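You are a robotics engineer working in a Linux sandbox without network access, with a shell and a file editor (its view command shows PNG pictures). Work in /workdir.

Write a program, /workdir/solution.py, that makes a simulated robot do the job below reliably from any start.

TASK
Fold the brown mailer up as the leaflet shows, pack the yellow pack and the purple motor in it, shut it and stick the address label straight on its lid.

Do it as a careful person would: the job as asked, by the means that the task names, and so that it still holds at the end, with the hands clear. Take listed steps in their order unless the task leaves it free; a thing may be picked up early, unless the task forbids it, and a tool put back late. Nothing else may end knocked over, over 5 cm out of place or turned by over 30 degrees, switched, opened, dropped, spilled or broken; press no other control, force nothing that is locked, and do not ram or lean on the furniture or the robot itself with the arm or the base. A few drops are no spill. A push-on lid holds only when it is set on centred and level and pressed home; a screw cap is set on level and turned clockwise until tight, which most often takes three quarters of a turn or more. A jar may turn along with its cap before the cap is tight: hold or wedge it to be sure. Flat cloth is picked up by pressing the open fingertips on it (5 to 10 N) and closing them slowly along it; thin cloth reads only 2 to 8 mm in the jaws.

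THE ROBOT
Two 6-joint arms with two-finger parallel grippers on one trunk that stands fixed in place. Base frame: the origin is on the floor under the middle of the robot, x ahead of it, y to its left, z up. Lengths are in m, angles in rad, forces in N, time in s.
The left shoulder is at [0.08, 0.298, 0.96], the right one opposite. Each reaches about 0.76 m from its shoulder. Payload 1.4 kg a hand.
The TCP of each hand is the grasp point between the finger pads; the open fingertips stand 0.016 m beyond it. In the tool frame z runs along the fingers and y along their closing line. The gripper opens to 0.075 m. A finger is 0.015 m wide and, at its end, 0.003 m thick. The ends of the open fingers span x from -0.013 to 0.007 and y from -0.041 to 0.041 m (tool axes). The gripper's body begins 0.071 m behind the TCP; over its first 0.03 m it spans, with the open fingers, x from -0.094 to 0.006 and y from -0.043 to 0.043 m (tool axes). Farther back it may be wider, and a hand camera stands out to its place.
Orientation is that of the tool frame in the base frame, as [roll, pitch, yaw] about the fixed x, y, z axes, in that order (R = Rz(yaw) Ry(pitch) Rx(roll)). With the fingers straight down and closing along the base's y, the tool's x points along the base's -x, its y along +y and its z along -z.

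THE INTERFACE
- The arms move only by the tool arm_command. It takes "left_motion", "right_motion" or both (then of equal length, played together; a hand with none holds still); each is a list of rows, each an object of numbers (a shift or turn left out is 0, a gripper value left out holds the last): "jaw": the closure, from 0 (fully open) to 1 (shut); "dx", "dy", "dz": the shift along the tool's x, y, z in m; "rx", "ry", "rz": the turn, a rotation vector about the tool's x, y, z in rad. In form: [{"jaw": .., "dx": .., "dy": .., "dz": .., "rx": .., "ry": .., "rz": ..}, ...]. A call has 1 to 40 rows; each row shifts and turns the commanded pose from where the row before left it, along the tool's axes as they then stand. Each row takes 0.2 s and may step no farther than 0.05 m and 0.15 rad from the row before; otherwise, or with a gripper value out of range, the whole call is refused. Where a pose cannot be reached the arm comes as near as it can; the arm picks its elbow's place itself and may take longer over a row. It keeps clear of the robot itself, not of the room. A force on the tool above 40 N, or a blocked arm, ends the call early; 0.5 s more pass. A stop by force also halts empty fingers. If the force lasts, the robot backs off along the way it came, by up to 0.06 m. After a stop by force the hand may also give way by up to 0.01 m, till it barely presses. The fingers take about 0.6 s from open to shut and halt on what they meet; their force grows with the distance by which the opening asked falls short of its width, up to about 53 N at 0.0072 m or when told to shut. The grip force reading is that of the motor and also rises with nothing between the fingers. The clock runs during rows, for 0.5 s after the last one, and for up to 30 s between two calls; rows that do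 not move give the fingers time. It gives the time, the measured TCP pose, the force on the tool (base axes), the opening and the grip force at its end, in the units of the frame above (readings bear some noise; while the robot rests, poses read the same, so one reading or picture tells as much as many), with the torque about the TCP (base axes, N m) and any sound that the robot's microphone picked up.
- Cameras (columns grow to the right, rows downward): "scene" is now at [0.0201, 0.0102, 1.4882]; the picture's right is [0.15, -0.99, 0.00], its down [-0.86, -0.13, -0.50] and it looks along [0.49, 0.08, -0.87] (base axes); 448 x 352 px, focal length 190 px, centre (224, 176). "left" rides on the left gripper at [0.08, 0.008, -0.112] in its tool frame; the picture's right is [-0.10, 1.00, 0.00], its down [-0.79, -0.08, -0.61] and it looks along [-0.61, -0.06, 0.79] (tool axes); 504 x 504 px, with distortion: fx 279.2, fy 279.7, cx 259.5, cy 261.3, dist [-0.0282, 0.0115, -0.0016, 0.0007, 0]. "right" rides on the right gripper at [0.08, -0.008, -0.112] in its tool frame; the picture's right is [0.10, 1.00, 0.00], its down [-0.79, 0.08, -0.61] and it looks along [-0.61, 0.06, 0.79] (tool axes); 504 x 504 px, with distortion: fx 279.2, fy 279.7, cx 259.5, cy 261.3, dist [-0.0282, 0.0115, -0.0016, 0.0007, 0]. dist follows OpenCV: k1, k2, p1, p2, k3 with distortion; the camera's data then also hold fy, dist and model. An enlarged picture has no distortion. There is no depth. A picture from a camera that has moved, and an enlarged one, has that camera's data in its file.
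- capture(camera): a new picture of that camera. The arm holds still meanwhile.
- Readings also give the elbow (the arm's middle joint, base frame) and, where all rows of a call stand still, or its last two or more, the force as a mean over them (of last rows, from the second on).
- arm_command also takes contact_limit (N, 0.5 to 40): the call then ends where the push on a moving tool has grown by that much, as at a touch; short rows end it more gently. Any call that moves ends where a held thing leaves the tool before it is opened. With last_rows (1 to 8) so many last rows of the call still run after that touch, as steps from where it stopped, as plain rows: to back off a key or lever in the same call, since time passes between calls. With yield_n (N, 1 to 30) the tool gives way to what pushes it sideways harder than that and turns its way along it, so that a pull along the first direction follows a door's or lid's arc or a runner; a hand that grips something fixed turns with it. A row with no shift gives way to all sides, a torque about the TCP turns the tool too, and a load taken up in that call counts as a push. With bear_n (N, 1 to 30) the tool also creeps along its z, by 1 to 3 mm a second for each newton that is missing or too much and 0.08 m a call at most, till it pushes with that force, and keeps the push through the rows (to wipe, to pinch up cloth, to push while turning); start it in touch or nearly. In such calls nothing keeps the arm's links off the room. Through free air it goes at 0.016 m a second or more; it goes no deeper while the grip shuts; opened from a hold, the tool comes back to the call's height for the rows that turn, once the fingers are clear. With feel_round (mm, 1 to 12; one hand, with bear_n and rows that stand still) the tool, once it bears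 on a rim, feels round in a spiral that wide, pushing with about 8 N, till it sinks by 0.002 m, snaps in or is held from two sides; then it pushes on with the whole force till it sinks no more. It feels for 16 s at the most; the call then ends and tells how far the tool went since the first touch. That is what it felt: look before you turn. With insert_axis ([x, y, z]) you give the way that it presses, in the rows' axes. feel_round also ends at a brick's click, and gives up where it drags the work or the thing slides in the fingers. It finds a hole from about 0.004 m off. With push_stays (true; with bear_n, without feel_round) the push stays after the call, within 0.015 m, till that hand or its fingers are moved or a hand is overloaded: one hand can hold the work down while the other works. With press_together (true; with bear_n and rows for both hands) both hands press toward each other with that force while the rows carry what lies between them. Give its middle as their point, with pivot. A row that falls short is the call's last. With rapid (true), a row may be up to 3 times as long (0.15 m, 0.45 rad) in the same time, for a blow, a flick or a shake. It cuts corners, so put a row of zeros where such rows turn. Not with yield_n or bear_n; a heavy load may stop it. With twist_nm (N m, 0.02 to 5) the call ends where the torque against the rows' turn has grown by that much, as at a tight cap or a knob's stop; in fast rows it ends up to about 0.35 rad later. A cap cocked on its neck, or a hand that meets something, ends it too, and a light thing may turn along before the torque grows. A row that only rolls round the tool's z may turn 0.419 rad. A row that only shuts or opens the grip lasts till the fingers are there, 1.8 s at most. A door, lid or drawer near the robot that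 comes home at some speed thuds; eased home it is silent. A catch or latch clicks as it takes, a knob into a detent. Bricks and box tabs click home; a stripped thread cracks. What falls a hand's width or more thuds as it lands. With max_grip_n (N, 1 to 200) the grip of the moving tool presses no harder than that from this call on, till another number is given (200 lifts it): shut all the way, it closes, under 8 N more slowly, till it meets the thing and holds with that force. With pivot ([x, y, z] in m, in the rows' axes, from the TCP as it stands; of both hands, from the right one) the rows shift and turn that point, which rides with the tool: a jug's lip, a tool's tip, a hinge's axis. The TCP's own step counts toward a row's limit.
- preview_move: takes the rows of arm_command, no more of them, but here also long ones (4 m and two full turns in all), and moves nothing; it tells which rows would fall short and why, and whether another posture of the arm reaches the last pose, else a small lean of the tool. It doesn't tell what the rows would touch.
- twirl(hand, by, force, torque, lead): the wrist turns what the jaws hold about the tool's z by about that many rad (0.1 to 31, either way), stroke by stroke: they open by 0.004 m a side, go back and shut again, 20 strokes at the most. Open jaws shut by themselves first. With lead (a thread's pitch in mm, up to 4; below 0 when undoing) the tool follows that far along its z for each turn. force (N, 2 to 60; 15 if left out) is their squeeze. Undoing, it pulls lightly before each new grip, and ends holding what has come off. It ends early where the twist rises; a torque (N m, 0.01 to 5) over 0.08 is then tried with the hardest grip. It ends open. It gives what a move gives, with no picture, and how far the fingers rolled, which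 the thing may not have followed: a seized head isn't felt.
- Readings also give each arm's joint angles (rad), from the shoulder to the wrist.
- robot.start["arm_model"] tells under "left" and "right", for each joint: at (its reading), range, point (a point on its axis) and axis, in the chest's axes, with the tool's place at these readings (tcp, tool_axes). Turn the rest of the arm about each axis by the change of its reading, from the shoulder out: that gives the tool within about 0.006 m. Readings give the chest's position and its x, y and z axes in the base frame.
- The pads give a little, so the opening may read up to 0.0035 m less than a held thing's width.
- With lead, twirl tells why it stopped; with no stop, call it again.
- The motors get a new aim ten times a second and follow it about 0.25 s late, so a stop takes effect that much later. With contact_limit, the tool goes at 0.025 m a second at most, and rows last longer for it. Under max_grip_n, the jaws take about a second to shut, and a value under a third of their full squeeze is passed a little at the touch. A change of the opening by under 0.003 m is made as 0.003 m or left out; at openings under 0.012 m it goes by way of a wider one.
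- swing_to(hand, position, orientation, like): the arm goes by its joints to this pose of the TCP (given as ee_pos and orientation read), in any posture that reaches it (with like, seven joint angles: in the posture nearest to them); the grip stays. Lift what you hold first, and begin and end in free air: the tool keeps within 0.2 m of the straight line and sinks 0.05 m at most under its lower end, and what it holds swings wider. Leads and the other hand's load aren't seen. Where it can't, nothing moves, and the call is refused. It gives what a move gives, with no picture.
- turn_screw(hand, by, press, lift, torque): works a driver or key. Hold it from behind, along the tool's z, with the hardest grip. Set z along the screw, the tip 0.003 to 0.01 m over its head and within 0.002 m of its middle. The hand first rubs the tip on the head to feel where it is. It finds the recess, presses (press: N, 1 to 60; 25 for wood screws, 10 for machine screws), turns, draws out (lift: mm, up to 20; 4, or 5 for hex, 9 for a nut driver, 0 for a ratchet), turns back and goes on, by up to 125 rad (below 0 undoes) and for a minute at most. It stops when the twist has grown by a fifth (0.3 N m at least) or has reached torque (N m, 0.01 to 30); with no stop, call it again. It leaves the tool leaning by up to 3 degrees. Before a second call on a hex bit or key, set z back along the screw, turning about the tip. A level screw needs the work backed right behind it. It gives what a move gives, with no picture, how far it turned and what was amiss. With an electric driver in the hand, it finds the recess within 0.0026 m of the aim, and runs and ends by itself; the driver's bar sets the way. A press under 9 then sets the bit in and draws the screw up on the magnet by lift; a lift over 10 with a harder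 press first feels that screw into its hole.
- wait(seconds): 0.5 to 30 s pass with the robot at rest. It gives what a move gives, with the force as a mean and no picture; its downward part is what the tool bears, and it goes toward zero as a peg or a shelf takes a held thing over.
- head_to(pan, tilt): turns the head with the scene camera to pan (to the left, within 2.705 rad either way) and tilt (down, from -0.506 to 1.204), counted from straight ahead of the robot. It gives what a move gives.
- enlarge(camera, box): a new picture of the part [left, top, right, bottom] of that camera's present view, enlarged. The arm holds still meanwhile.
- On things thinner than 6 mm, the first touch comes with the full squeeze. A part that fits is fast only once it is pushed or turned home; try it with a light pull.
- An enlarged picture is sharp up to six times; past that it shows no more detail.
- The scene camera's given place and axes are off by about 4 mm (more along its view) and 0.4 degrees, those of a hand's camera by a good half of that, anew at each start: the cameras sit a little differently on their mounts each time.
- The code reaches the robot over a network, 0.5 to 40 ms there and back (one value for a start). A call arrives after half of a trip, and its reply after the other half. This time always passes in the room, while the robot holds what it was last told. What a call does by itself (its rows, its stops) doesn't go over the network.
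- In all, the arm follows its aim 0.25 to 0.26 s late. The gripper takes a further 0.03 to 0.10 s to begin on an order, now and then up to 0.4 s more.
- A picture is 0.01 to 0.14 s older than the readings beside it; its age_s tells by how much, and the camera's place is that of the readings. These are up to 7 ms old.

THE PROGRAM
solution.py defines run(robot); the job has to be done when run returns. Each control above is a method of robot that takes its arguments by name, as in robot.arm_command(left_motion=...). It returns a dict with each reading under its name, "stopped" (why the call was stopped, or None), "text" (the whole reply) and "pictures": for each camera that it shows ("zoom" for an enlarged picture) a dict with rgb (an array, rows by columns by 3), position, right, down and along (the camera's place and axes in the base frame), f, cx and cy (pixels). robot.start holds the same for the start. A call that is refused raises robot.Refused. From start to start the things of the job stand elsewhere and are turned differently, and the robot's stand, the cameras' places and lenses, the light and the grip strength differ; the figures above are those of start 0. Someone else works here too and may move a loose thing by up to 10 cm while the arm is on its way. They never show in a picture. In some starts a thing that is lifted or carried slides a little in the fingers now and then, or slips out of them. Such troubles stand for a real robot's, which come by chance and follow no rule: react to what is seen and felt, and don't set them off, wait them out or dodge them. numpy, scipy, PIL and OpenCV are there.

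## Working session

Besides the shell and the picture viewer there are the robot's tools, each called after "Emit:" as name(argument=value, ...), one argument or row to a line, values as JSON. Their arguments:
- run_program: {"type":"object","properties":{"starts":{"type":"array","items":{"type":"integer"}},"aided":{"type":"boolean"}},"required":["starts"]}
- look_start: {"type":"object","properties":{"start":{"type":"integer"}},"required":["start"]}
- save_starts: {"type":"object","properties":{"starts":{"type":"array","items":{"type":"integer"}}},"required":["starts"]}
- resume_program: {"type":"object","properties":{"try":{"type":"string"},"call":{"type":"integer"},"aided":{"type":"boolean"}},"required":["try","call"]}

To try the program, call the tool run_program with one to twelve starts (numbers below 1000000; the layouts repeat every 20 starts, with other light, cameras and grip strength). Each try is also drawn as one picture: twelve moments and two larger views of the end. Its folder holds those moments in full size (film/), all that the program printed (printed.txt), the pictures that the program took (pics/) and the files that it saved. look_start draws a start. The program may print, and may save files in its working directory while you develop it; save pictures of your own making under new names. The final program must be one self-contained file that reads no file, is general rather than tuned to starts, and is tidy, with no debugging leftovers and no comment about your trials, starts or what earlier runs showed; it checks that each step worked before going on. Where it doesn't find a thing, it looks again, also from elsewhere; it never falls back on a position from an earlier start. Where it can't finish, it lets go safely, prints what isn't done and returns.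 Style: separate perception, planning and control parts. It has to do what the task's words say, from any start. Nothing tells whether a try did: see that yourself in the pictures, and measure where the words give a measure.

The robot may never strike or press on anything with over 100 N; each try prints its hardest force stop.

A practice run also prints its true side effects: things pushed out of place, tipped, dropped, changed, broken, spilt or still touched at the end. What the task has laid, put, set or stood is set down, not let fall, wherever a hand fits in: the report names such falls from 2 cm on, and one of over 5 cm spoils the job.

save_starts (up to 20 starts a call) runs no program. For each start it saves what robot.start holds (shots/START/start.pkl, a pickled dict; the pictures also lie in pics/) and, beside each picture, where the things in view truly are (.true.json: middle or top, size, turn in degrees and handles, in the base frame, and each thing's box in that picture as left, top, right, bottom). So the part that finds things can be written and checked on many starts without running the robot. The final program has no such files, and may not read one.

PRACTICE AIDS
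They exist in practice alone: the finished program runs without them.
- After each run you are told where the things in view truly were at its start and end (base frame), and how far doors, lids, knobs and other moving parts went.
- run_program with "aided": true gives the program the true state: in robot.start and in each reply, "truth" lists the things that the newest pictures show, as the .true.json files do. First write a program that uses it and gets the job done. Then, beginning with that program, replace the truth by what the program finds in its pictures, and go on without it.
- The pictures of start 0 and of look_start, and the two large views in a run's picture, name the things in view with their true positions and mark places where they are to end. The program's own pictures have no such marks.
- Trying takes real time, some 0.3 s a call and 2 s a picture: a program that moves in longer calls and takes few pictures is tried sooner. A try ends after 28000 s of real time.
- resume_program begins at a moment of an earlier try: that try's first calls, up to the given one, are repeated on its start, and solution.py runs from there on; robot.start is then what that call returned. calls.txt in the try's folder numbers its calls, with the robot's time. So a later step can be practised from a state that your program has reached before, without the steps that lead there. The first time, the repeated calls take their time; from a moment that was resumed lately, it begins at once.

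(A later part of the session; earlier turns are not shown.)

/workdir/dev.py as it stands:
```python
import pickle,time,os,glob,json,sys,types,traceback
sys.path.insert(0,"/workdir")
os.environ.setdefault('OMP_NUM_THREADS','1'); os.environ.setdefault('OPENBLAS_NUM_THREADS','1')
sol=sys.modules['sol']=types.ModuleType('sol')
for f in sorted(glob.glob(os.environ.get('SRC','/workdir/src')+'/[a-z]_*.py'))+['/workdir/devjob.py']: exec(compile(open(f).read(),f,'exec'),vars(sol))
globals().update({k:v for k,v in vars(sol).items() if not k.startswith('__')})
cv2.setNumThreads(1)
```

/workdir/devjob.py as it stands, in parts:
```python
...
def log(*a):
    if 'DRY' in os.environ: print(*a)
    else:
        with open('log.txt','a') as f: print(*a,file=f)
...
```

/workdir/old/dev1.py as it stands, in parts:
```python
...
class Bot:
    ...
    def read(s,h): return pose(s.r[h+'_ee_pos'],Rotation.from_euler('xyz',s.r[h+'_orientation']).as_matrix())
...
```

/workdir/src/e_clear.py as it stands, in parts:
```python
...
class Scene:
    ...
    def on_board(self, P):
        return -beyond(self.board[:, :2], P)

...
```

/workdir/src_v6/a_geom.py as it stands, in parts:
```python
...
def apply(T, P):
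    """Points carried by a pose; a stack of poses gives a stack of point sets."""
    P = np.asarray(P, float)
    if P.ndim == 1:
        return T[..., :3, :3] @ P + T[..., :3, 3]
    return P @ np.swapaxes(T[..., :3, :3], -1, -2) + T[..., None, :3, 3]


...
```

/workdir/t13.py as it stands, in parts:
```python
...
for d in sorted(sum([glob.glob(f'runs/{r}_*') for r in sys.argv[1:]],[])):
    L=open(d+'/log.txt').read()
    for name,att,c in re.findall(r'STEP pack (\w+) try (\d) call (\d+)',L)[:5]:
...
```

```bash
cd /workdir && tail -5 src/j_job.py && cat src/h_ctrl.py
```

```text
        job.prepare()
        job.work()
    except Trouble as trouble:
        job.let_go()
        print("Not done:", trouble)


# ======================================================================================
# Control: moving the hands
# ======================================================================================
class Hands:
    """Turns ways into the robot's rows, allowing for the arms' errors and softness."""

    def __init__(self, robot, arms):
        self.robot, self.arms, self.reading = robot, arms, robot.start
        self.commanded, self.way, self.bias, self.sounds, self.unsure = {}, {}, {}, [], set()
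        for hand in HANDS:
            self.way[hand], self.bias[hand] = Way(self.pose(hand), self.opening(hand)), np.zeros(3)
            self.take_as_it_stands(hand)

    def call(self, control, **arguments):
        try:
            reply = getattr(self.robot, control)(**arguments)
        except self.robot.Refused as refusal:
            raise Trouble(str(refusal)) from refusal
        if "left_ee_pos" in reply:
            self.reading = reply
        return reply

    def joints(self, hand):
        return np.array(self.reading[hand + "_joint angles"])[JOINTS]

    def opening(self, hand):
        return float(self.reading[hand + "_opening"])

    def holds_something(self, hand):
        return self.opening(hand) > self.way[hand].opening + 0.012

    def pose(self, hand):
        arm, q, w = self.arms[hand], self.joints(hand), self.way.get(hand)
        return arm.true_pose(q - JOINT_FLEX * arm.torques(q, w.force, w.point) if w else q)

    def limb(self, hand):
        return Limb(self.arms[hand], self.joints(hand)[None], self.opening(hand))

    def miss(self, hand):
        """From where the tool's working point should be to where it is."""
        w = self.way[hand]
        return apply(self.pose(hand), w.point) - apply(w.T, w.point)

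    def pose_as_read(self, hand):
        return pose(self.reading[hand + "_ee_pos"], Rotation.from_euler("xyz", self.reading[hand + "_orientation"]).as_matrix())

    def take_as_it_stands(self, hand):
        self.commanded[hand] = self.pose_as_read(hand)
        self.unsure.add(hand)

    def _row(self, hand, poses, q, opening):
        """The row that leads from the last of these poses toward joint angles; adds the pose that it leads to."""
        step = twist_of(inv(poses[-1]) @ self.arms[hand].chain(q)[0])
        step *= min(1, 0.049 / (np.linalg.norm(step[:3]) + 1e-9), 0.148 / (np.linalg.norm(step[3:]) + 1e-9))
        poses.append(poses[-1] @ twist(step))
        return dict(zip(("dx", "dy", "dz", "rx", "ry", "rz"), step.tolist()),
                    jaw=float(np.clip(1 - opening / FULL_OPENING, 0, 1)))

    def _play(self, aims, carrying=False, **options):
        """Plays each hand's aims, which are joint angles and an opening. The robot also ends a call where a row falls
        a little short, or where card slides between the fingers as a lost load would; then the rest is played on."""
        count, done, stop = max(map(len, aims.values())), 0, None
        for _ in range(count // 40 + 14):
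            poses = {hand: [self.commanded[hand]] for hand in aims}
            reply = self.call("arm_command", **options, **{
                hand + "_motion": [self._row(hand, poses[hand], *own[min(k, len(own) - 1)]) for k in range(done, min(done + 40, count))]
                for hand, own in aims.items()})
            self.sounds += re.findall(r"click|thud", reply["text"])
            short = re.findall(r"(left|right) hand out of reach.*?row (\d+).*?short by ([\d.]+) m and ([\d.]+) rad", reply["text"])
            played = min([int(row) for _, row, _, _ in short], default=min(40, count - done))
            self.commanded.update({hand: own[played] for hand, own in poses.items()})
            if reply["stopped"]:
                stop = reply["stopped"]
                for hand in HANDS:
                    self.take_as_it_stands(hand)
                if carrying or "left the tool" not in stop:
                    break
                played, count = max(int(re.search(r"row (\d+)", reply["text"])[1]) - 1, 0), count + 1
            elif short:
                stop = "a pose is out of reach"
                if not all([self._fell_short(hand, *poses[hand][played - 1:played + 1], float(shift), float(turn)) for hand, _, shift, turn in short]):
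                    break
            done += played
            if done >= count:
                return
        self.way.update({hand: Way(self.pose(hand), self.way[hand].opening) for hand in aims})
        raise Trouble(stop)

    def _fell_short(self, hand, before, aimed, shift, turn):
        """Reckons where a row that fell short by so much has left the command; tells whether that is near enough."""
        arm, q, w = self.arms[hand], self.joints(hand), self.way[hand]
        lag = twist_of(inv(aimed) @ arm.chain(q + arm.lead(q, w.force, w.point))[0])
        self.commanded[hand] = aimed @ twist(np.r_[shift * unit(lag[:3]), turn * unit(lag[3:])])
        self.unsure.add(hand)
        return shift < (0.022 if w.force.any() else 0.012) and turn < 0.1

    def make_sure(self, hand):
        """In free air: gives the robot the commanded pose outright, after a stop has left it known only roughly."""
        if hand in self.unsure:
            T = self.commanded[hand]
            self.call("swing_to", hand=hand, position=T[:3, 3].tolist(), like=list(self.reading[hand + "_joint angles"]),
                      orientation=Rotation.from_matrix(T[:3, :3]).as_euler("xyz").tolist())
            self.unsure.remove(hand)

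    def follow(self, legs, **options):
        """Takes the hands through legs, each a way for every hand that moves and the length of a row."""
        last = dict(self.way)
        aims = {hand: [] for hand in HANDS if last[hand].force.any() or any(hand in ways for ways, _ in legs)}
        for ways, step in legs:
            count = max(self._rows_needed(last[hand], w, step) for hand, w in ways.items())
            for hand in aims:
                arm, a, b = self.arms[hand], last[hand], ways.get(hand, last[hand])
                for share in np.arange(1, count + 1) / count:
                    q = arm.joints_for(shifted(blend(a.T, b.T, share, b.point), self.bias[hand]))
                    q = q + (1 - share) * arm.lead(q, a.force, a.point) + share * arm.lead(q, b.force, b.point)
                    if arm.slack(q) < -0.05:
                        raise Trouble(f"the {hand} hand cannot reach")
                    aims[hand].append((q, a.opening + share * (b.opening - a.opening)))
                last[hand] = b
        self.way = last
        self._play(aims, **options)

    def go(self, hand, *ways, step=0.02, **options):
        self.follow([({hand: w}, step) for w in ways], **options)

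    def wait(self, seconds):
        self.call("wait", seconds=seconds)

    @staticmethod
    def _rows_needed(a, b, step):
        return int(np.ceil(max(0.5, np.linalg.norm(apply(a.T, b.point) - apply(b.T, b.point)) / step,
                               np.linalg.norm(a.T[:3, 3] - b.T[:3, 3]) / 0.035, np.linalg.norm(a.force - b.force) / 3,
                               np.linalg.norm(rotvec(a.T[:3, :3].T @ b.T[:3, :3])) / 0.12,
                               abs(a.opening - b.opening) / 0.02) - 1e-6))

    def settle(self, hand, within=0.001):
        """In free air: aims past the way by what the joints' friction leaves."""
        for _ in range(3):
            miss = self.miss(hand)
            if np.linalg.norm(miss) < within or np.linalg.norm(self.bias[hand]) > 0.008:
                return
            self.bias[hand] = self.bias[hand] - np.clip(miss, -0.004, 0.004)
            self.go(hand, self.way[hand])

    def touch_down(self, hand):
        """While the fingers press on something level: takes its height to be as they feel it."""
        self.bias[hand] = np.clip(self.miss(hand)[2], -0.008, 0.004) * Z

    def _joint_path(self, hand, goal, scene, other, load):
        """Joint angles, a row apart, that take a hand to a way through free air."""
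        arm = self.arms[hand]
        q, there = arm.solve(self.commanded[hand]), arm.joints_for(goal.T)
        vias = route(arm, scene, q, there, goal.opening, other, load) if arm.slack(there) > -0.04 else None
        if vias is None:
            return None
        path = []
        for via in vias:
            T = arm.chain(np.linspace(q, via, 100))[0]
            steps = inv(T[:-1]) @ T[1:]
            rows = np.r_[0, np.cumsum(np.maximum(np.linalg.norm(steps[:, :3, 3], axis=1) / 0.047,
                                                 Rotation.from_matrix(steps[:, :3, :3]).magnitude() / 0.143))]
            shares = np.interp(np.linspace(0, rows[-1], int(rows[-1]) + 2), rows, np.linspace(0, 1, 100))[1:]
            path += [q + share * (via - q) for share in shares]
            q = via
        return np.array(path + [there])

    def travel(self, goals, scene, load=None):
        """Takes hands to their ways through free air: together where they keep apart, else one by one."""
        for order in (list(goals), list(goals)[::-1]):
            limbs, paths = {hand: self.limb(hand) for hand in HANDS}, {}
            for hand in order:
                paths[hand] = self._joint_path(hand, goals[hand], scene, limbs[other_than(hand)], load)
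                if paths[hand] is None:
                    break
                limbs[hand] = Limb(self.arms[hand], paths[hand][-1:], goals[hand].opening)
            else:
                break
        else:
            raise NoRoom("no free route for the " + " and ".join(goals) + " hand")
        delay = 0
        while len(order) == 2 and delay < len(paths[order[0]]):
            time = np.arange(max(len(paths[order[0]]), len(paths[order[1]]) + delay))
            a, b = (Limb(self.arms[hand], paths[hand][np.clip(time - late, 0, len(paths[hand]) - 1)], FULL_OPENING)
                    for hand, late in zip(order, (0, delay)))
            room = a.room_to_limb(b)
            if room.min() >= min(0.03, room[0] - 0.002, room[-1] - 0.002):
                break
            delay += 3
        aims = {hand: [(self.arms[hand].solve(self.commanded[hand]), self.way[hand].opening)] * late
                + [(q, goals[hand].opening) for q in paths[hand]] for hand, late in zip(order, (0, delay))}
        for hand in goals:
            self.way[hand], self.bias[hand] = goals[hand], np.zeros(3)
        self._play(aims, carrying=load is not None and any(map(self.holds_something, goals)))


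# ======================================================================================
# Control: taking pictures
# ======================================================================================
class Eyes:
    """Takes pictures and gives them the true poses of their cameras."""

    def __init__(self, hands):
        self.hands, self.mount, self.board = hands, np.eye(4), None
        self.whole = View(hands.robot.start["pictures"]["scene"])

    def turn_head(self, pan, tilt):
        self.hands.call("head_to", pan=pan, tilt=tilt)
        self.whole = View(self.hands.call("capture", camera="scene")["pictures"]["scene"])

    def zoom(self, P, margin):
        """An enlarged picture from the head that shows these points with a margin (m) round them."""
        size, pixels = self.whole.size, self.whole.pixels(np.vstack([P + margin * (X + Y), P - margin * (X + Y)]))
        half = np.clip((np.ptp(pixels, axis=0) / size).max(), 1 / 8, 1) * size / 2
        middle = np.clip((pixels.min(0) + pixels.max(0)) / 2, half, size - half)
        box = np.r_[middle - half, middle + half].round().astype(int).tolist()
        view = View(self.hands.call("enlarge", camera="scene", box=box)["pictures"]["zoom"])
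        view.T = view.T @ self.mount
        return self._masked(view)

    def from_hand(self, hand):
        """A picture from a hand's camera, and that camera's pose on the tool as it is given."""
        view = View(self.hands.call("capture", camera=hand)["pictures"][hand])
        camera = inv(self.hands.pose_as_read(hand)) @ view.T
        view.T = self.hands.pose(hand) @ self.hands.arms[hand].mount @ camera
        return self._masked(view), camera

    def _masked(self, view):
        """The table has the colour of card, so only what shows against the board counts; nor do the hands."""
        parts = [apply(self.hands.pose(hand), part) for hand in HANDS for part in hand_parts(self.hands.opening(hand))]
        ahead = [view.pixels(P) for P in parts if apply(inv(view.T), P)[:, 2].min() > 0.02]
        view.hidden = cv2.dilate(paint(view.card.shape, ahead), np.ones((9, 9))) > 0
        view.card *= ~view.hidden
        if self.board is not None:
            rim = np.linspace(self.board, np.roll(self.board, 1, 0), 30).reshape(-1, 3)
            view.card *= paint(view.card.shape, [view.pixels(rim)])
            view.bench = paint(view.card.shape, [view.pixels(rim + 0.1 * np.sign(rim - rim.mean(0)) * (0.4, 1, 0) + 0.02 * Z)]) > 0
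        return view
```

```bash
cd /workdir && sed -n '/STEP begin try 0/,/STEP crease_front/p' runs/086_start40245/log.txt | cut -c1-230 | head -70; grep -c "STEP begin" runs/08[3-6]_*/log.txt | tr '\n' ' ' | sed 's/runs\///g; s/\/log.txt//g'
```

```text
STEP begin try 0 call 62 t=95
  plan raise the front wall left scoop_u=0.00137 tilt=7.37 u=-0.0286 flip=-0.582 skew=-18.4 hold_u=0.00175 hold_v=0.105 hold_heading=194 hold_tilt=40.9 room 6 cost 30 13s 
     3 c65 l o60 e[0, -3, -1] F[1, 0, 0] r o60 e[-2, -2, -4] F[0, 0, 21] | 478 4 -107.0
     5 c66 l o60 e[-4, 6, -5] F[-2, 1, 6] r o60 e[-2, -2, -4] F[1, 0, 21] | 478 4 -107.0
     8 c67 l o61 e[2, 3, -5] F[-9, 4, 4] r o60 e[-4, 0, -4] F[2, 0, 20] | 478 4 -107.0
     14 c68 l o60 e[49, -14, 3] F[-3, 2, 0] r o60 e[-4, 0, -4] F[0, 0, 21] | 478 4 -107.0
     18 c69 l o60 e[0, 2, -6] F[1, -1, 3] r o60 e[-4, 0, -4] F[2, 1, 18] | 478 4 -107.0
     20 c70 l o60 e[2, 1, -7] F[-3, 1, -4] r o60 e[-4, 0, -4] F[1, -1, 19] | 478 4 -107.0
     26 c71 l o40 e[19, -1, -9] F[-4, 1, -1] r o60 e[-4, 0, -4] F[1, 0, 19] | 478 4 -107.0
     27 c72 l o20 e[0, -1, -4] F[0, -1, 1] r o60 e[-2, -2, -3] F[0, 0, 16] | 478 4 -107.0
     28 c74 l o0 e[0, -2, -4] F[1, 0, 0] r o60 e[-2, -2, -3] F[0, 0, 16] | 478 4 -107.0
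  TROUBLE Trouble the jaws missed the front wall
  look p84 479 7 -106.4  | pack 437 325 60 (3 -2 -2) motor 646 183 -150 (-0 -4 -1) feeder 493 -300 -89 (-2 2 -0)
STEP begin try 1 call 85 t=149
  plan raise the front wall left scoop_u=0.00188 tilt=7 u=-0.0281 flip=-0.192 skew=-19.1 hold_u=0.00189 hold_v=0.081 hold_heading=198 hold_tilt=43.1 room 7 cost 29 10s 
     3 c88 l o60 e[1, -3, 1] F[-1, 0, 0] r o60 e[-4, -2, -4] F[2, 1, 20] | 478 4 -107.0
     5 c89 l o60 e[-4, 5, -5] F[0, 0, 6] r o60 e[-3, -2, -4] F[0, 1, 19] | 478 4 -107.0
     8 c90 l o60 e[3, -2, -5] F[-7, 3, 3] r o60 e[-7, 1, -6] F[4, 1, 20] | 478 4 -107.0
     14 c91 l o60 e[50, -16, 5] F[-1, 2, 0] r o60 e[-6, 0, -6] F[1, 0, 20] | 478 4 -107.0
     18 c92 l o60 e[0, 3, -5] F[0, 0, 1] r o60 e[-6, 0, -6] F[1, 1, 19] | 478 4 -107.0
     20 c93 l o60 e[3, 0, -6] F[-7, 2, -6] r o60 e[-6, 0, -6] F[1, 0, 20] | 478 4 -107.0
     26 c94 l o40 e[20, -2, -6] F[0, -1, 0] r o60 e[-6, 0, -6] F[0, 0, 21] | 478 4 -107.0
     27 c95 l o20 e[0, 0, -3] F[-1, 0, 0] r o60 e[-3, -3, -3] F[0, 1, 15] | 478 4 -107.0
     28 c97 l o0 e[0, -1, -4] F[0, 0, 0] r o60 e[-3, -3, -3] F[-1, 0, 15] | 478 4 -107.0
  TROUBLE Trouble the jaws missed the front wall
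  look p107 479 7 -106.4  | pack 437 327 60 (4 -1 -2) motor 646 183 -152 (-0 -3 -3) feeder 493 -300 -89 (-3 2 0)
STEP begin try 2 call 108 t=200
  plan raise the front wall left scoop_u=-0.000257 tilt=8.04 u=-0.0282 flip=-0.45 skew=-19.2 hold_u=-0.000353 hold_v=0.0966 hold_heading=178 hold_tilt=39.7 room 6 cost 29 12s 
     3 c111 l o60 e[0, -1, 3] F[1, 0, 0] r o60 e[-4, -2, -5] F[0, 1, 19] | 479 4 -107.0
     5 c112 l o60 e[-5, 8, -6] F[0, 1, 6] r o60 e[-4, -1, -5] F[0, 1, 17] | 479 4 -107.0
     8 c113 l o61 e[3, 1, -5] F[-7, 2, 5] r o60 e[-6, 0, -7] F[2, 0, 18] | 479 4 -107.0
     14 c114 l o60 e[49, -16, 4] F[2, -1, -1] r o60 e[-7, 1, -6] F[2, 0, 18] | 479 4 -107.0
     18 c115 l o60 e[-1, 3, -7] F[0, 1, 4] r o60 e[-7, 1, -6] F[2, 0, 18] | 479 4 -107.0
     20 c116 l o61 e[2, 0, -7] F[-5, 0, -4] r o60 e[-7, 1, -6] F[2, 0, 19] | 479 4 -107.0
     26 c117 l o40 e[20, -1, -6] F[-4, 2, 0] r o60 e[-7, 1, -6] F[2, 0, 20] | 479 4 -107.0
     27 c118 l o20 e[-1, -1, -4] F[-3, 1, 0] r o60 e[-3, -4, -5] F[-3, -2, 16] | 479 4 -107.0
     28 c120 l o0 e[-1, -1, -4] F[-2, 1, 0] r o60 e[-4, -3, -5] F[0, -1, 15] | 479 4 -107.0
  TROUBLE Trouble the jaws missed the front wall
  look p130 479 8 -106.3 feL=4  | pack 437 327 60 (4 -1 -2) motor 646 183 -152 (-0 -3 -3) feeder 493 -300 -89 (-2 2 0)
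STEP begin try 3 call 131 t=254
  plan raise the front wall left scoop_u=0.00733 tilt=7.15 u=0.0296 flip=-0.158 skew=-19.1 hold_u=0.00725 hold_v=0.106 hold_heading=184 hold_tilt=43.2 room 8 cost 28 12s 
     3 c134 l o60 e[0, -1, 2] F[0, 1, 2] r o60 e[-4, -3, -6] F[0, 0, 20] | 478 4 -107.0
     5 c135 l o60 e[-4, 8, -4] F[-2, 1, 7] r o60 e[-4, -3, -6] F[1, 0, 19] | 478 4 -107.0
     8 c136 l o61 e[5, 3, -5] F[-7, 3, 4] r o60 e[-6, 0, -7] F[3, 0, 20] | 479 4 -107.0
     14 c137 l o60 e[48, -15, 4] F[0, 0, 0] r o60 e[-7, 0, -7] F[2, 0, 20] | 478 4 -107.0
     18 c138 l o60 e[-3, 4, -6] F[1, 0, 2] r o60 e[-7, 0, -7] F[3, 0, 20] | 478 4 -107.0
     20 c139 l o61 e[3, 2, -5] F[-7, 2, 0] r o60 e[-7, 0, -7] F[3, 0, 19] | 478 4 -107.0
     26 c140 l o40 e[6, 2, -6] F[-4, 2, 0] r o60 e[-6, 0, -7] F[2, 0, 19] | 479 5 -107.0 tip=51 front=7 back=51
     27 c141 l o20 e[-7, 8, -8] F[-2, 1, 0] r o60 e[-3, -4, -4] F[2, 1, 16] | 479 4 -107.0 tip=58 front=6 back=56
     28 c143 l o2 e[0, 5, -5] F[0, 1, -1] r o60 e[-4, -3, -4] F[1, 1, 15] | 479 4 -107.0 tip=57 front=24 back=54
     29 c145 l o2 e[8, 4, -2] F[-1, 0, -1] r o60 e[-4, -3, -4] F[1, 0, 16] | 479 4 -106.0 tip=82 front=9 back=79
     32 c146 l o2 e[6, 4, -4] F[1, 0, 1] r o60 e[-4, 0, -7] F[0, 1, -1] | 479 4 -106.0 tip=58 front=17 back=58
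     37 c149 l o2 e[-1, 5, -7] F[-1, 1, 2] r o20 e[0, -1, -1] F[0, 0, 1] | 477 5 -106.0 front=94 back=37
     40 c150 l o50 e[0, 0, -5] F[0, -1, 0] r o20 e[0, -1, -1] F[0, 0, 0] | 480 4 -105.0 front=50 back=37
  look p152 479 7 -105.1 front=51 back=38 feL=4  | pack 437 327 60 (4 -1 -2) motor 646 183 -152 (-0 -3 -3) feeder 493 -300 -89 (-3 2 -0)
STEP crease_front try 0 call 153 t=319
085_start20607:1 085_start20910:1 085_start21213:1 085_start30002:7 085_start30009:1 085_start30011:1 085_start30016:1 085_start30019:1 085_start30026:1 085_start30040:1 085_start30043:1 085_start8198:1 086_start40001:1 086_start40124:1 086_start40245:4 086_start40368:1 086_start40492:1 086_start40514:1 086_start40635:1 086_start40757:1 086_start40862:2 086_start40970:1 086_start41099:1 086_start41100:1 
```

```bash
cd /workdir && cat src/g_moves.py
```

```text
# ======================================================================================
# Planning: the ways of the fingertips, in the frame of the mailer
# ======================================================================================
TIP_HALF_WIDTH = 0.007
SET_SHARE = 0.56           # of the angle at which a crease is held for some seconds, it keeps this share
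SHUT_FINGERS = np.array([p for s in np.arange(0, 0.081, 0.005) for p in finger_corners(0, s)]) - TIP
LID_AND_WINGS = both_halves([(0.126, 0.11), (0.126, 0.28)])
FRONT_AND_EARS = both_halves([(0.127, -0.1165), (0.127, -0.05)])
BLANK_BARS = both_halves([(0.218, -0.046), (0.218, 0.046)]), both_halves([(0.066, -0.1165), (0.066, 0.27)])
PUSHED_EDGES = np.array([[(side * u, v, 0), (side * out_u, out_v, 0)] for side in (-1, 1) for u, v, out_u, out_v in (
    (0.07, -0.1165, 0, -1), (0.1272, -0.085, 1, 0), (0.195, -0.047, 0, -1), (0.195, 0.047, 0, 1), (0.128, 0.176, 1, 0), (0.067, 0.245, 1, 0))])

# Of each item: where it is gripped, its widths there, the quarter turns between grips, the squeeze, points that the
# fingers keep off, a point on its top, the turn after which it looks the same, where it is set down in the mailer
# (u, v, yaw), the play in that yaw, and the span of u in which it may end.
ITEMS = {"pack": dict(grip=(0, 0, 0.004), widths=np.array([0.04, 0.056]), every=1, squeeze=9, spared=[(0, 0, -0.1)],
                      top=0.013 * Z, alike=180, seat=(0.02, 0.004, 90), turns=(0, 0), span=np.array([0.028, 0.041])),
         "motor": dict(grip=(0.019, 0, -0.007), widths=np.array([0.026, 0.026]), every=2, squeeze=30,
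                       spared=[(0, y, z) for y in (-0.019, 0.019) for z in (-0.01, 0.002)] + [(-0.026, 0, 0.018)],
                       top=0.002 * Z - 0.012 * X, alike=0, seat=(-0.025, 0.004, -90), turns=(-180, 180), span=np.array([-0.031, -0.015]))}
LABEL_SEAT = pose([0.008, 0.001, 0.0665])


def tip_reach(R, direction, opening=0.0):
    """How far the fingertips stand out from their middle in a direction."""
    return TIP_HALF_WIDTH * np.abs(dot(R[..., 0], direction)) + (opening / 2 + FINGER_END) * np.abs(dot(R[..., 1], direction))


def pad(R, opening, direction):
    """The end of the pad that faces in this direction."""
    return vec(0, -np.sign(dot(R[..., 1], direction)) * opening / 2, TIP[2])


def straddling(box, u, v, heading, tilt, opening=0.06):
    """Both fingertips set on the flat card, apart, so that it can neither slide nor turn."""
    R = aim(heading, tilt, heading + 180)
    return way(box, vec(u, v, CARD / 2 + tip_reach(R, Z)), R, opening)


def scooping(scene, u, R, opening, squeeze, lift, depth):
    """A pad, with the axes R (base frame), against the front wall's free edge, which friction carries round the back crease."""
    edge = apply(scene.panel("front"), vec(u, -0.1165, 0))
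    along = unit(apply(scene.panel("front"), -0.1165 * Y) - apply(scene.box, BACK_CREASE))
    return way(np.eye(4), edge - CARD / 3 * Z, R, opening, pad(R, opening, np.cross(Z, scene.box[:3, 0])) - depth * Z,
               lift * np.cross(along, scene.box[:3, 0]) - squeeze * along)


def sweeping(frame, outline, u, v, R, push=0.0, parts=()):
    """Shut fingers with the axes R (base frame) against the outer face of a panel that lies at this frame.

    Of the parts of the panel, they should touch the first and stay off the others."""
    R = frame[:3, :3].T @ R
    P = vec(u, v, 0)[..., None, :] + SHUT_FINGERS @ np.swapaxes(R, -1, -2)
    reach = [(P[..., 2] - np.maximum(beyond(part, P), 0)).max(-1) for part in (outline, *parts)]
    w = way(frame, vec(u, v, -reach[0] - CARD / 2), R, force=vec(0, 0, push))
    w.room = 0.009 + 1.5 * (reach[1] - np.max(reach[2:], 0)) if parts else PLENTY
    return w


def lifting_lid(scene, u, v, R, push):
    """Shut fingers under the lid. They have no room where they cross its rim so steeply that they might miss it."""
    w = sweeping(scene.panel("lid"), LID_AND_WINGS, u, v, R, push)
    w.room = 0.085 + 0.11 * dot(R[..., 2], scene.panel("lid")[:3, 2])
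    return w


def sparing_wing(w, scene, tag):
    """A way that lifts the lid by a wing. It has no room where the wing's crease would give before the back wall's,
    unless the fingers lie so flat under the wing that it cannot slip off them."""
    T = inv(scene.panel("lid")) @ w.T
    P = apply(T, SHUT_FINGERS + TIP)
    first = np.argmax(P[..., 2] - 3 * np.maximum(beyond(OUTLINES["wing" + tag], P), 0), -1)
    touch = np.take_along_axis(P, first[..., None, None], -2)[..., 0, :]
    levers, flank = (abs(touch[..., 0]) - OUTLINES["lid"][0, 0]) / (touch[..., 1] - BACK_CREASE[1]), np.abs(touch - apply(T, TIP))
    w.room = np.minimum(w.room, np.maximum(0.16 * (0.42 - levers), 0.06 * (1 - np.arctan2(flank[..., 2], flank[..., 0]))))
    return w


def rectangle(u0, u1, v0, v1):
    return np.array([(u0, v0), (u1, v0), (u1, v1), (u0, v1)])


def with_one_finger(shut, opening, direction):
    """The way of shut fingers, made by the one of the open fingers that lies toward this direction."""
    point = pad(shut.T[..., :3, :3], opening, -direction)
    return Way(shut.T @ pose(TIP - point), opening, point, shut.force)


def pinching(frame, place, heading, flip, opening=0.0):
    """The jaws round a panel that lies at this frame, the fingers pointing along `heading` in its plane."""
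    z = vec(cos(heading), sin(heading), 0)
    y = (np.sign(flip) + 0 * heading)[..., None] * Z
    return way(frame, place, np.stack([np.cross(y, z), y, z], -1), opening)


def leaning(across, lean):
    """Tool axes with the jaws closing along u: the tips swung toward +u by `across`, and toward +v by `lean`."""
    return rot(vec(0, -rad(across), 0)) @ aim(90, lean, -90)


def between(first, last, share):
    return [a + share * (b - a) for a, b in zip(first, last)]
```

```bash
cd /workdir && for d in runs/08[4-6]_*; do awk -v d=${d#runs/} '/^STEP/{on=($2=="begin")} on&&/plan raise/{split($0,a," "); h=a[6]; printf "\n%s %s %s %s:",d,substr(h,1,1),a[7],a[8]} on&&($1==5||$1==8||$1==14||$1==20||$1==26){s=$0; gsub(/, /,",",s); n=split(s,a," "); k=(substr(h,1,1)==a[3])?3:7; printf " [%s]%s%s",$1,a[k+2],a[k+3]; if(match(s,/tip=[0-9]+/)) printf " %s",substr(s,RSTART,RLENGTH)}' $d/log.txt; done | sed 's/_start/_/; s/scoop_u=//; s/tilt=//' | grep '\[' | cut -c1-220
```

```text
085_20607 l -0.0225 7.31: [5]e[-1,0,-2]F[-1,2,7] [8]e[2,3,-2]F[-6,-1,4] [14]e[-2,3,-8]F[-3,-1,1] tip=28 [20]e[4,0,0]F[-6,1,-1] [26]e[7,1,-4]F[-3,0,0] tip=55
085_20910 l 0.0616 7: [5]e[1,2,-1]F[-1,0,7] [8]e[0,-1,-1]F[-5,5,4] [14]e[0,1,-4]F[-3,5,1] tip=30 [20]e[3,-1,-1]F[-5,5,2] [26]e[6,-7,-4]F[-4,4,0] tip=57
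085_21213 l -0.0335 7.3: [5]e[-3,0,-1]F[0,-1,7] [8]e[1,1,0]F[-8,1,5] [14]e[-2,2,-3]F[-8,1,2] tip=30 [20]e[2,1,0]F[-6,1,0] [26]e[8,-1,-3]F[-4,1,0] tip=56
085_30002 r -0.066 8.63: [5]e[0,2,0]F[-5,0,7] [8]e[-1,3,0]F[0,-7,5] [14]e[-19,35,-10]F[1,0,0] [20]e[-1,2,0]F[4,-4,0] [26]e[-4,5,-8]F[3,0,0] tip=55
085_30002 r 0.0575 9: [5]e[26,7,2]F[-3,-4,0] tip=12
085_30002 r 0.0602 8.94: [5]e[26,5,1]F[-1,-1,-1] tip=9
085_30002 r 0.0536 8.86: [5]e[29,7,-1]F[2,2,-1] tip=12
085_30009 l -0.0562 8.52: [5]e[-1,-1,-1]F[0,1,6] [8]e[0,-2,-2]F[-9,1,6] [14]e[-2,-1,-5]F[-7,0,2] tip=30 [20]e[3,-3,-2]F[-8,0,0] [26]e[-2,-1,-2]F[-5,0,3] tip=52
085_30011 r 0.0633 8.52: [5]e[-3,0,-2]F[0,0,8] [8]e[3,-1,-2]F[-6,-1,4] [14]e[-1,-2,-5]F[-7,-3,2] tip=29 [20]e[5,1,1]F[-6,-3,2] tip=5 [26]e[7,-2,-5]F[-2,2,2] tip=55
085_30016 l -0.0268 8.81: [5]e[-4,4,-2]F[0,0,6] [8]e[1,5,-2]F[-5,0,5] [14]e[-1,6,-7]F[-8,2,1] tip=29 [20]e[5,2,0]F[-6,1,1] tip=5 [26]e[8,1,-4]F[-2,0,0] tip=55
085_30019 r 0.0367 8.17: [5]e[-3,-4,-3]F[0,0,5] [8]e[1,-4,-3]F[-8,-4,5] [14]e[0,-4,-4]F[-7,-3,1] tip=30 [20]e[2,-1,-1]F[-4,-3,0] [26]e[11,1,-3]F[-4,-2,-1] tip=57
085_30026 l -0.0459 8.55: [5]e[-3,-1,-1]F[1,-3,7] [8]e[1,0,-1]F[-6,1,3] [14]e[-3,1,-8]F[-7,1,1] tip=28 [20]e[4,-1,-1]F[-8,2,-1] [26]e[5,1,-5]F[-2,0,0] tip=55
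085_30040 r 0.0552 9: [5]e[-2,-1,0]F[0,1,10] [8]e[1,0,1]F[-6,-2,4] [14]e[-7,-4,-13]F[-6,-3,1] tip=25 [20]e[2,1,2]F[-4,1,0] [26]e[6,0,-1]F[-3,-2,0] tip=56
085_30043 r 0.0628 8.92: [5]e[-2,0,-1]F[0,-1,6] [8]e[0,-3,-1]F[-8,-1,5] [14]e[-1,-3,-5]F[-6,-2,1] tip=29 [20]e[3,-1,1]F[-6,-2,0] [26]e[5,1,-3]F[-2,-2,1] tip=55
085_8198 r 0.0292 8: [5]e[-3,-1,-2]F[-2,0,8] [8]e[2,0,-2]F[-8,0,7] [14]e[-1,-1,-5]F[-6,-1,2] tip=29 [20]e[4,1,-1]F[-3,2,0] [26]e[8,0,-4]F[-2,0,0] tip=56
086_40001 l -0.0644 8.28: [5]e[-3,-2,-1]F[0,-1,9] [8]e[2,2,0]F[-6,2,2] [14]e[1,2,-3]F[-9,4,2] tip=30 [20]e[5,2,0]F[-8,3,0] [26]e[3,3,-6]F[-4,0,1] tip=53
086_40124 l -0.0235 7.41: [5]e[-3,-3,-2]F[0,-1,5] [8]e[1,0,-2]F[-8,0,6] [14]e[0,-1,-4]F[-6,-1,1] tip=30 [20]e[3,0,-2]F[-6,1,1] [26]e[9,-5,-4]F[-3,0,-2] tip=57
086_40245 l 0.00137 7.37: [5]e[-4,6,-5]F[-2,1,6] [8]e[2,3,-5]F[-9,4,4] [14]e[49,-14,3]F[-3,2,0] [20]e[2,1,-7]F[-3,1,-4] [26]e[19,-1,-9]F[-4,1,-1]
086_40245 l 0.00188 7: [5]e[-4,5,-5]F[0,0,6] [8]e[3,-2,-5]F[-7,3,3] [14]e[50,-16,5]F[-1,2,0] [20]e[3,0,-6]F[-7,2,-6] [26]e[20,-2,-6]F[0,-1,0]
086_40245 l -0.000257 8.04: [5]e[-5,8,-6]F[0,1,6] [8]e[3,1,-5]F[-7,2,5] [14]e[49,-16,4]F[2,-1,-1] [20]e[2,0,-7]F[-5,0,-4] [26]e[20,-1,-6]F[-4,2,0]
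086_40245 l 0.00733 7.15: [5]e[-4,8,-4]F[-2,1,7] [8]e[5,3,-5]F[-7,3,4] [14]e[48,-15,4]F[0,0,0] [20]e[3,2,-5]F[-7,2,0] [26]e[6,2,-6]F[-4,2,0] tip=51
086_40368 l -0.0441 8.13: [5]e[-2,0,0]F[-1,-1,8] [8]e[1,2,0]F[-7,2,6] [14]e[-1,2,-5]F[-7,1,2] tip=29 [20]e[4,1,1]F[-6,1,1] [26]e[1,-1,1]F[-4,0,2] tip=53
086_40492 l -0.0265 8.02: [5]e[-1,-1,-1]F[0,0,6] [8]e[2,1,-1]F[-8,1,5] [14]e[-3,1,-8]F[-7,-1,1] tip=28 [20]e[4,-1,0]F[-6,0,-1] [26]e[3,0,-2]F[-4,0,1] tip=54
086_40514 r 0.0518 7.17: [5]e[-2,1,-1]F[-1,-1,6] [8]e[2,-1,-1]F[-8,-2,4] [14]e[-2,-2,-5]F[-6,-1,1] tip=29 [20]e[3,-1,-1]F[-6,-1,-1] [26]e[8,-1,-4]F[-2,0,1] tip=56
086_40635 l -0.0625 8.25: [5]e[-1,2,0]F[0,0,9] [8]e[-12,2,0]F[-7,2,9] [14]e[-1,3,-2]F[-6,3,2] tip=30 [20]e[2,1,2]F[-8,2,1] [26]e[9,2,-2]F[-2,0,1] tip=57
086_40757 r -0.066 7: [5]e[0,1,-3]F[-2,0,6] [8]e[0,4,-3]F[-1,-6,4] [14]e[4,-3,-8]F[4,-6,1] tip=24 [20]e[0,4,-3]F[6,-4,2] [26]e[3,-5,-5]F[6,-2,3] tip=50
086_40862 r -0.0619 7.23: [5]e[0,-2,-1]F[2,1,7] [8]e[-1,1,0]F[0,-8,6] [14]e[-1,-1,-5]F[-4,-8,2] tip=29 [20]e[-2,3,-1]F[-1,-5,0] [26]e[-2,6,-11]F[1,-2,0] tip=55
086_40970 l 0.062 8.96: [5]e[-1,0,-1]F[0,-1,7] [8]e[-1,-1,0]F[-4,5,1] [14]e[-2,1,-4]F[-5,6,1] tip=29 [20]e[2,-3,2]F[-6,6,1] tip=5 [26]e[5,-7,-2]F[-3,2,1] tip=56
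086_41099 r 0.0387 7.85: [5]e[-2,-5,-3]F[0,-1,7] [8]e[1,-3,-3]F[-8,-4,5] [14]e[-2,-4,-7]F[-7,-4,1] tip=29 [20]e[3,-1,-1]F[-7,-2,0] [26]e[10,2,-5]F[-2,-1,-1] tip=57
086_41100 r 0.0584 7.89: [5]e[-1,-2,-2]F[0,-2,8] [8]e[2,-3,-2]F[-7,-6,5] [14]e[-1,-3,-4]F[-7,-7,2] tip=29 [20]e[3,0,0]F[-8,-6,1] [26]e[5,1,-3]F[-4,-2,1] tip=55
```

```bash
cd /workdir && cat > t14.py <<'E'
exec(open('dev.py').read())
import glob,re
for d in sorted(glob.glob('runs/08[3-6]_*')):
    L=open(d+'/log.txt').read()
    m=re.search(r'STEP begin try 0 call (\d+).*\n(?:.*\n)?  plan raise the front wall (\w+) scoop_u=(\S+)',L)
    if not m: continue
    j=pickle.load(open(glob.glob(d+'/mark_%03d_*'%int(m[1]))[0],'rb')); S=j.scene; u=float(m[3])
    print(d[5:],int(d.split('start')[1])%20,m[2],'u %.3f'%u,'edge on board: %.0f'%(1e3*S.on_board(apply(S.box,vec(u,-0.1165,0)))),'finger %.0f'%(1e3*S.on_board(apply(S.box,vec(u,-0.1255,0)))), [int(1e3*S.on_board(apply(S.box,vec(u,-0.1165,0)))) for u in(-.066,0,.066)])
E
python t14.py; grep "^cal" runs/086_start40245/log.txt
```

```text
085_start20607 7 left u -0.022 edge on board: 17 finger 8 [17, 17, 17]
085_start20910 10 left u 0.062 edge on board: 93 finger 88 [204, 146, 88]
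085_start21213 13 left u -0.034 edge on board: 19 finger 10 [18, 18, 18]
085_start30002 2 right u -0.066 edge on board: 172 finger 166 [172, 123, 75]
085_start30009 9 left u -0.056 edge on board: 17 finger 8 [16, 16, 16]
085_start30011 11 right u 0.063 edge on board: 36 finger 27 [21, 28, 35]
085_start30016 16 left u -0.027 edge on board: 19 finger 10 [18, 18, 18]
085_start30019 19 right u 0.037 edge on board: 31 finger 23 [-4, 18, 41]
085_start30026 6 left u -0.046 edge on board: 17 finger 8 [17, 17, 17]
085_start30040 0 right u 0.055 edge on board: 26 finger 17 [-10, 9, 28]
085_start30043 3 right u 0.063 edge on board: 18 finger 9 [17, 17, 17]
085_start8198 18 right u 0.029 edge on board: 17 finger 8 [17, 16, 16]
086_start40001 1 left u -0.064 edge on board: 18 finger 9 [18, 18, 18]
086_start40124 4 left u -0.024 edge on board: 16 finger 7 [16, 16, 16]
086_start40245 5 left u 0.001 edge on board: -6 finger -14 [13, -5, -24]
086_start40368 8 left u -0.044 edge on board: 17 finger 8 [16, 16, 16]
086_start40492 12 left u -0.026 edge on board: 17 finger 8 [17, 17, 17]
086_start40514 14 right u 0.052 edge on board: 17 finger 8 [17, 17, 17]
086_start40635 15 left u -0.062 edge on board: 28 finger 19 [28, 13, -1]
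086_start40757 17 right u -0.066 edge on board: 194 finger 199 [194, 160, 104]
086_start40862 2 right u -0.066 edge on board: 175 finger 168 [174, 126, 77]
086_start40970 10 left u 0.062 edge on board: 92 finger 88 [203, 146, 88]
086_start41099 19 right u 0.039 edge on board: 32 finger 24 [-4, 18, 41]
086_start41100 0 right u 0.058 edge on board: 27 finger 18 [-10, 9, 29]
cal left True [ 0.1 -0.1 -0.1 -2.8  2.2  1.7] [ 1.  3. -0.] [-3.  1.  4.]
cal right True [-0.4  0.2  0.2  4.6 -1.9 -2.1] [ 5.  2. -1.] [-1.  0.  0.]
```

```bash
cd /workdir && for d in runs/0[6-8]*; do n=${d##*start}; n=${n%%_*}; if [ $((n%20)) = 5 ] && grep -q "plan raise" $d/log.txt 2>/dev/null; then awk -v d=${d#runs/} '/^STEP/{on=($2=="begin")} on&&/plan raise/{split($0,a," "); h=a[6]; printf "\n%s %s %s %s:",d,substr(h,1,1),a[7],a[8]} on&&($1==5||$1==8||$1==14||$1==20||$1==26){s=$0; gsub(/, /,",",s); n=split(s,a," "); k=(substr(h,1,1)==a[3])?3:7; printf " [%s]%s%s",$1,a[k+2],a[k+3]; if(match(s,/tip=[0-9]+/)) printf " %s",substr(s,RSTART,RLENGTH)}' $d/log.txt; fi; done | cut -c1-220; echo; ls shots | head -50 | tr '\n' ' '
```

```text
073_start5 l scoop_u=-0.0232 scoop_flip=-0.0867: [20]e[0,-3,11]F[0,0,1] tip=81
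079_start25 l scoop_u=-0.0265 tilt=8.23: [5]e[-4,9,-6]F[-2,1,6] [8]e[-5,6,-6]F[-7,3,3] [14]e[49,-15,4]F[-3,2,0] [26]e[0,0,-6]F[0,-1,0]
079_start25 l scoop_u=-0.036 tilt=8.17: [5]e[-4,5,-5]F[-1,2,7] [8]e[-7,6,-6]F[-11,4,6] [14]e[49,-14,3]F[-3,1,-1] [26]e[0,0,-5]F[-1,1,0]
079_start25 l scoop_u=-0.0387 tilt=7.49: [5]e[-3,7,-5]F[-1,0,5] [8]e[-8,7,-5]F[-12,5,7] [14]e[50,-15,5]F[-1,-1,-1] [26]e[0,0,-4]F[-1,0,-1]
080_start9205 l scoop_u=-0.066 tilt=8.43: [5]e[-3,2,0]F[1,-1,6] [8]e[1,2,-1]F[-7,3,4] [14]e[0,2,-2]F[-6,3,2] tip=30 [20]e[4,1,1]F[-8,2,0] tip=5 [26]e[8,2,-4]F[-3,0,0] tip=56
086_start40245 l scoop_u=0.00137 tilt=7.37: [5]e[-4,6,-5]F[-2,1,6] [8]e[2,3,-5]F[-9,4,4] [14]e[49,-14,3]F[-3,2,0] [20]e[2,1,-7]F[-3,1,-4] [26]e[19,-1,-9]F[-4,1,-1]
086_start40245 l scoop_u=0.00188 tilt=7: [5]e[-4,5,-5]F[0,0,6] [8]e[3,-2,-5]F[-7,3,3] [14]e[50,-16,5]F[-1,2,0] [20]e[3,0,-6]F[-7,2,-6] [26]e[20,-2,-6]F[0,-1,0]
086_start40245 l scoop_u=-0.000257 tilt=8.04: [5]e[-5,8,-6]F[0,1,6] [8]e[3,1,-5]F[-7,2,5] [14]e[49,-16,4]F[2,-1,-1] [20]e[2,0,-7]F[-5,0,-4] [26]e[20,-1,-6]F[-4,2,0]
086_start40245 l scoop_u=0.00733 tilt=7.15: [5]e[-4,8,-4]F[-2,1,7] [8]e[5,3,-5]F[-7,3,4] [14]e[48,-15,4]F[0,0,0] [20]e[3,2,-5]F[-7,2,0] [26]e[6,2,-6]F[-4,2,0] tip=51

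0 1 10 11 12 13 14 15 16 17 18 19 2 20001 20102 20203 20304 20405 20506 20607 20708 20809 20910 21011 21112 21213 21314 21415 21516 21617 21719 21820 3 30000 30001 30002 30003 30004 30005 30006 30007 30008 30009 30010 30011 30012 30013 30014 30015 30016 
```

```bash
cd /workdir && sed -n '/def turn_blank/,/^    def [a-su-z]/p' src/i_steps.py; sed -n '/def carry/,/^    def [a-bd-z]/p' src/i_steps.py
```

```text
    def turn_blank(self):
        """Pins the flat blank at one point and pushes it round that point by an edge, toward a handier pose."""
        scene, goal = self.scene, handy_place(self.scene, 0.315)

        def turning(pivot_u, pivot_v, swing, **_):
            return turn_about(apply(scene.box, vec(pivot_u, pivot_v, 0)), vec(0, 0, rad(swing)))

        def script_of(hand, edge, pivot_u, pivot_v, swing, heading, tilt, roll, follow, hold_heading, hold_tilt):
            def at(share, away=0.0):
                R = aim(heading - share * follow * swing, tilt, roll - share * follow * swing)
                place = point + out * (tip_reach(R, out) + away)[..., None] + vec(0, 0, tip_reach(R, Z) - CARD / 2)
                return way(turning(pivot_u, pivot_v, share * swing) @ scene.box, place, R, force=-3 * Z)
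            point, out = np.moveaxis(PUSHED_EDGES[np.int32(edge)], -2, 0)
            pivot, hold = vec(pivot_u, pivot_v, 0), straddling(scene.box, pivot_u, pivot_v, hold_heading, hold_tilt, 0)
            before, *after = (scene.room_to_move(turning(pivot_u, pivot_v, share * swing).reshape(-1, 4, 4)) for share in np.linspace(0, 1, 12))
            hold.room = np.min([-np.min([beyond(part, pivot) for part in BLANK_BARS], 0), 0.25 * np.sign(swing) * np.cross(out, point - pivot)[..., 2] - 0.018,
                                np.squeeze(np.min(after, 0) + 0.008 - np.minimum(before, 0.004))], 0)
            s = Script(hand, scene)
            s.via(at(0, 0.008).moved(0.03 * Z), hold.moved(0.03 * Z))
            s.add(at(0, 0.008).moved(0.002 * Z), hold, step=0.012, pause=0)
            s.via(at(0, 0.008), hold.pushing(-8 * Z), pause=0)
            for share in np.linspace(0, 1, 7):
                s.add(at(share), step=0.012)
            s.via(at(1, 0.008).moved(0.002 * Z), hold, pause=0)
            s.via(at(1, 0.008).moved(0.04 * Z), hold.moved(0.04 * Z), scene.but(turning(pivot_u, pivot_v, swing) @ scene.box))
            return s

        self.perform(self.plan("turn the blank", script_of, lambda hand: dict(
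            edge=(0, len(PUSHED_EDGES) - 0.01), pivot_u=(-0.2, 0.2), pivot_v=(-0.1, 0.26), swing=(-80, 80), follow=(0, 1),
            **self.stance(hand, tilt=(0, 35)), **self.pin(hand)), lambda **values: 8 * awkwardness(turning(**values) @ scene.box, goal), movable=False))

    def carry(self, move):
    def carry(self, move):
        """Slides the mailer by its front wall as far along a displacement as one grip allows."""
        scene, goal = self.scene, move @ self.scene.box

        def script_of(hand, u, skew, flip):
            def holding(share, lift=0.0):
                then = scene.with_mailer_moved(shifted(blend(scene.box, goal, part * share), lift * Z) @ inv(scene.box))
                return pinching(then.panel("front"), vec(u, -0.094, 0), 90 + skew, flip), None, then
            grip, end = holding(0)[0], holding(1)[0]
            s = Script(hand, scene, ["front"])
            s.add(grip.opened(self.gape()).backed(0.045))
            s.add(grip.opened(self.gape()), pause=0)
            s.via(grip, pause=0.5, check=self.gripped(hand, "front wall"))
            for share in np.linspace(0, 1, 4):
                s.add(*holding(share, 0.006))
            s.via(*holding(1), pause=0)
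            s.add(end.opened(self.gape()))
            s.add(end.opened(self.gape()).backed(0.05))
            return s

        for part in (1, 0.6, 0.3):
            with suppress(NoRoom):
                return self.perform(self.plan("move the mailer", script_of, lambda hand: dict(u=(-0.06, 0.06), skew=(-50, 50), flip=(-1, 1)),
                                              lambda u, skew, **_: 0.01 * (abs(u) < 0.028) + 0.02 * abs(u) + 2e-5 * abs(skew), movable=False))
        raise NoRoom("no room to move the mailer")

    # ---- the goods -------------------------------------------------------------------
    def move_item(self, name, goal, turns, inside):
```

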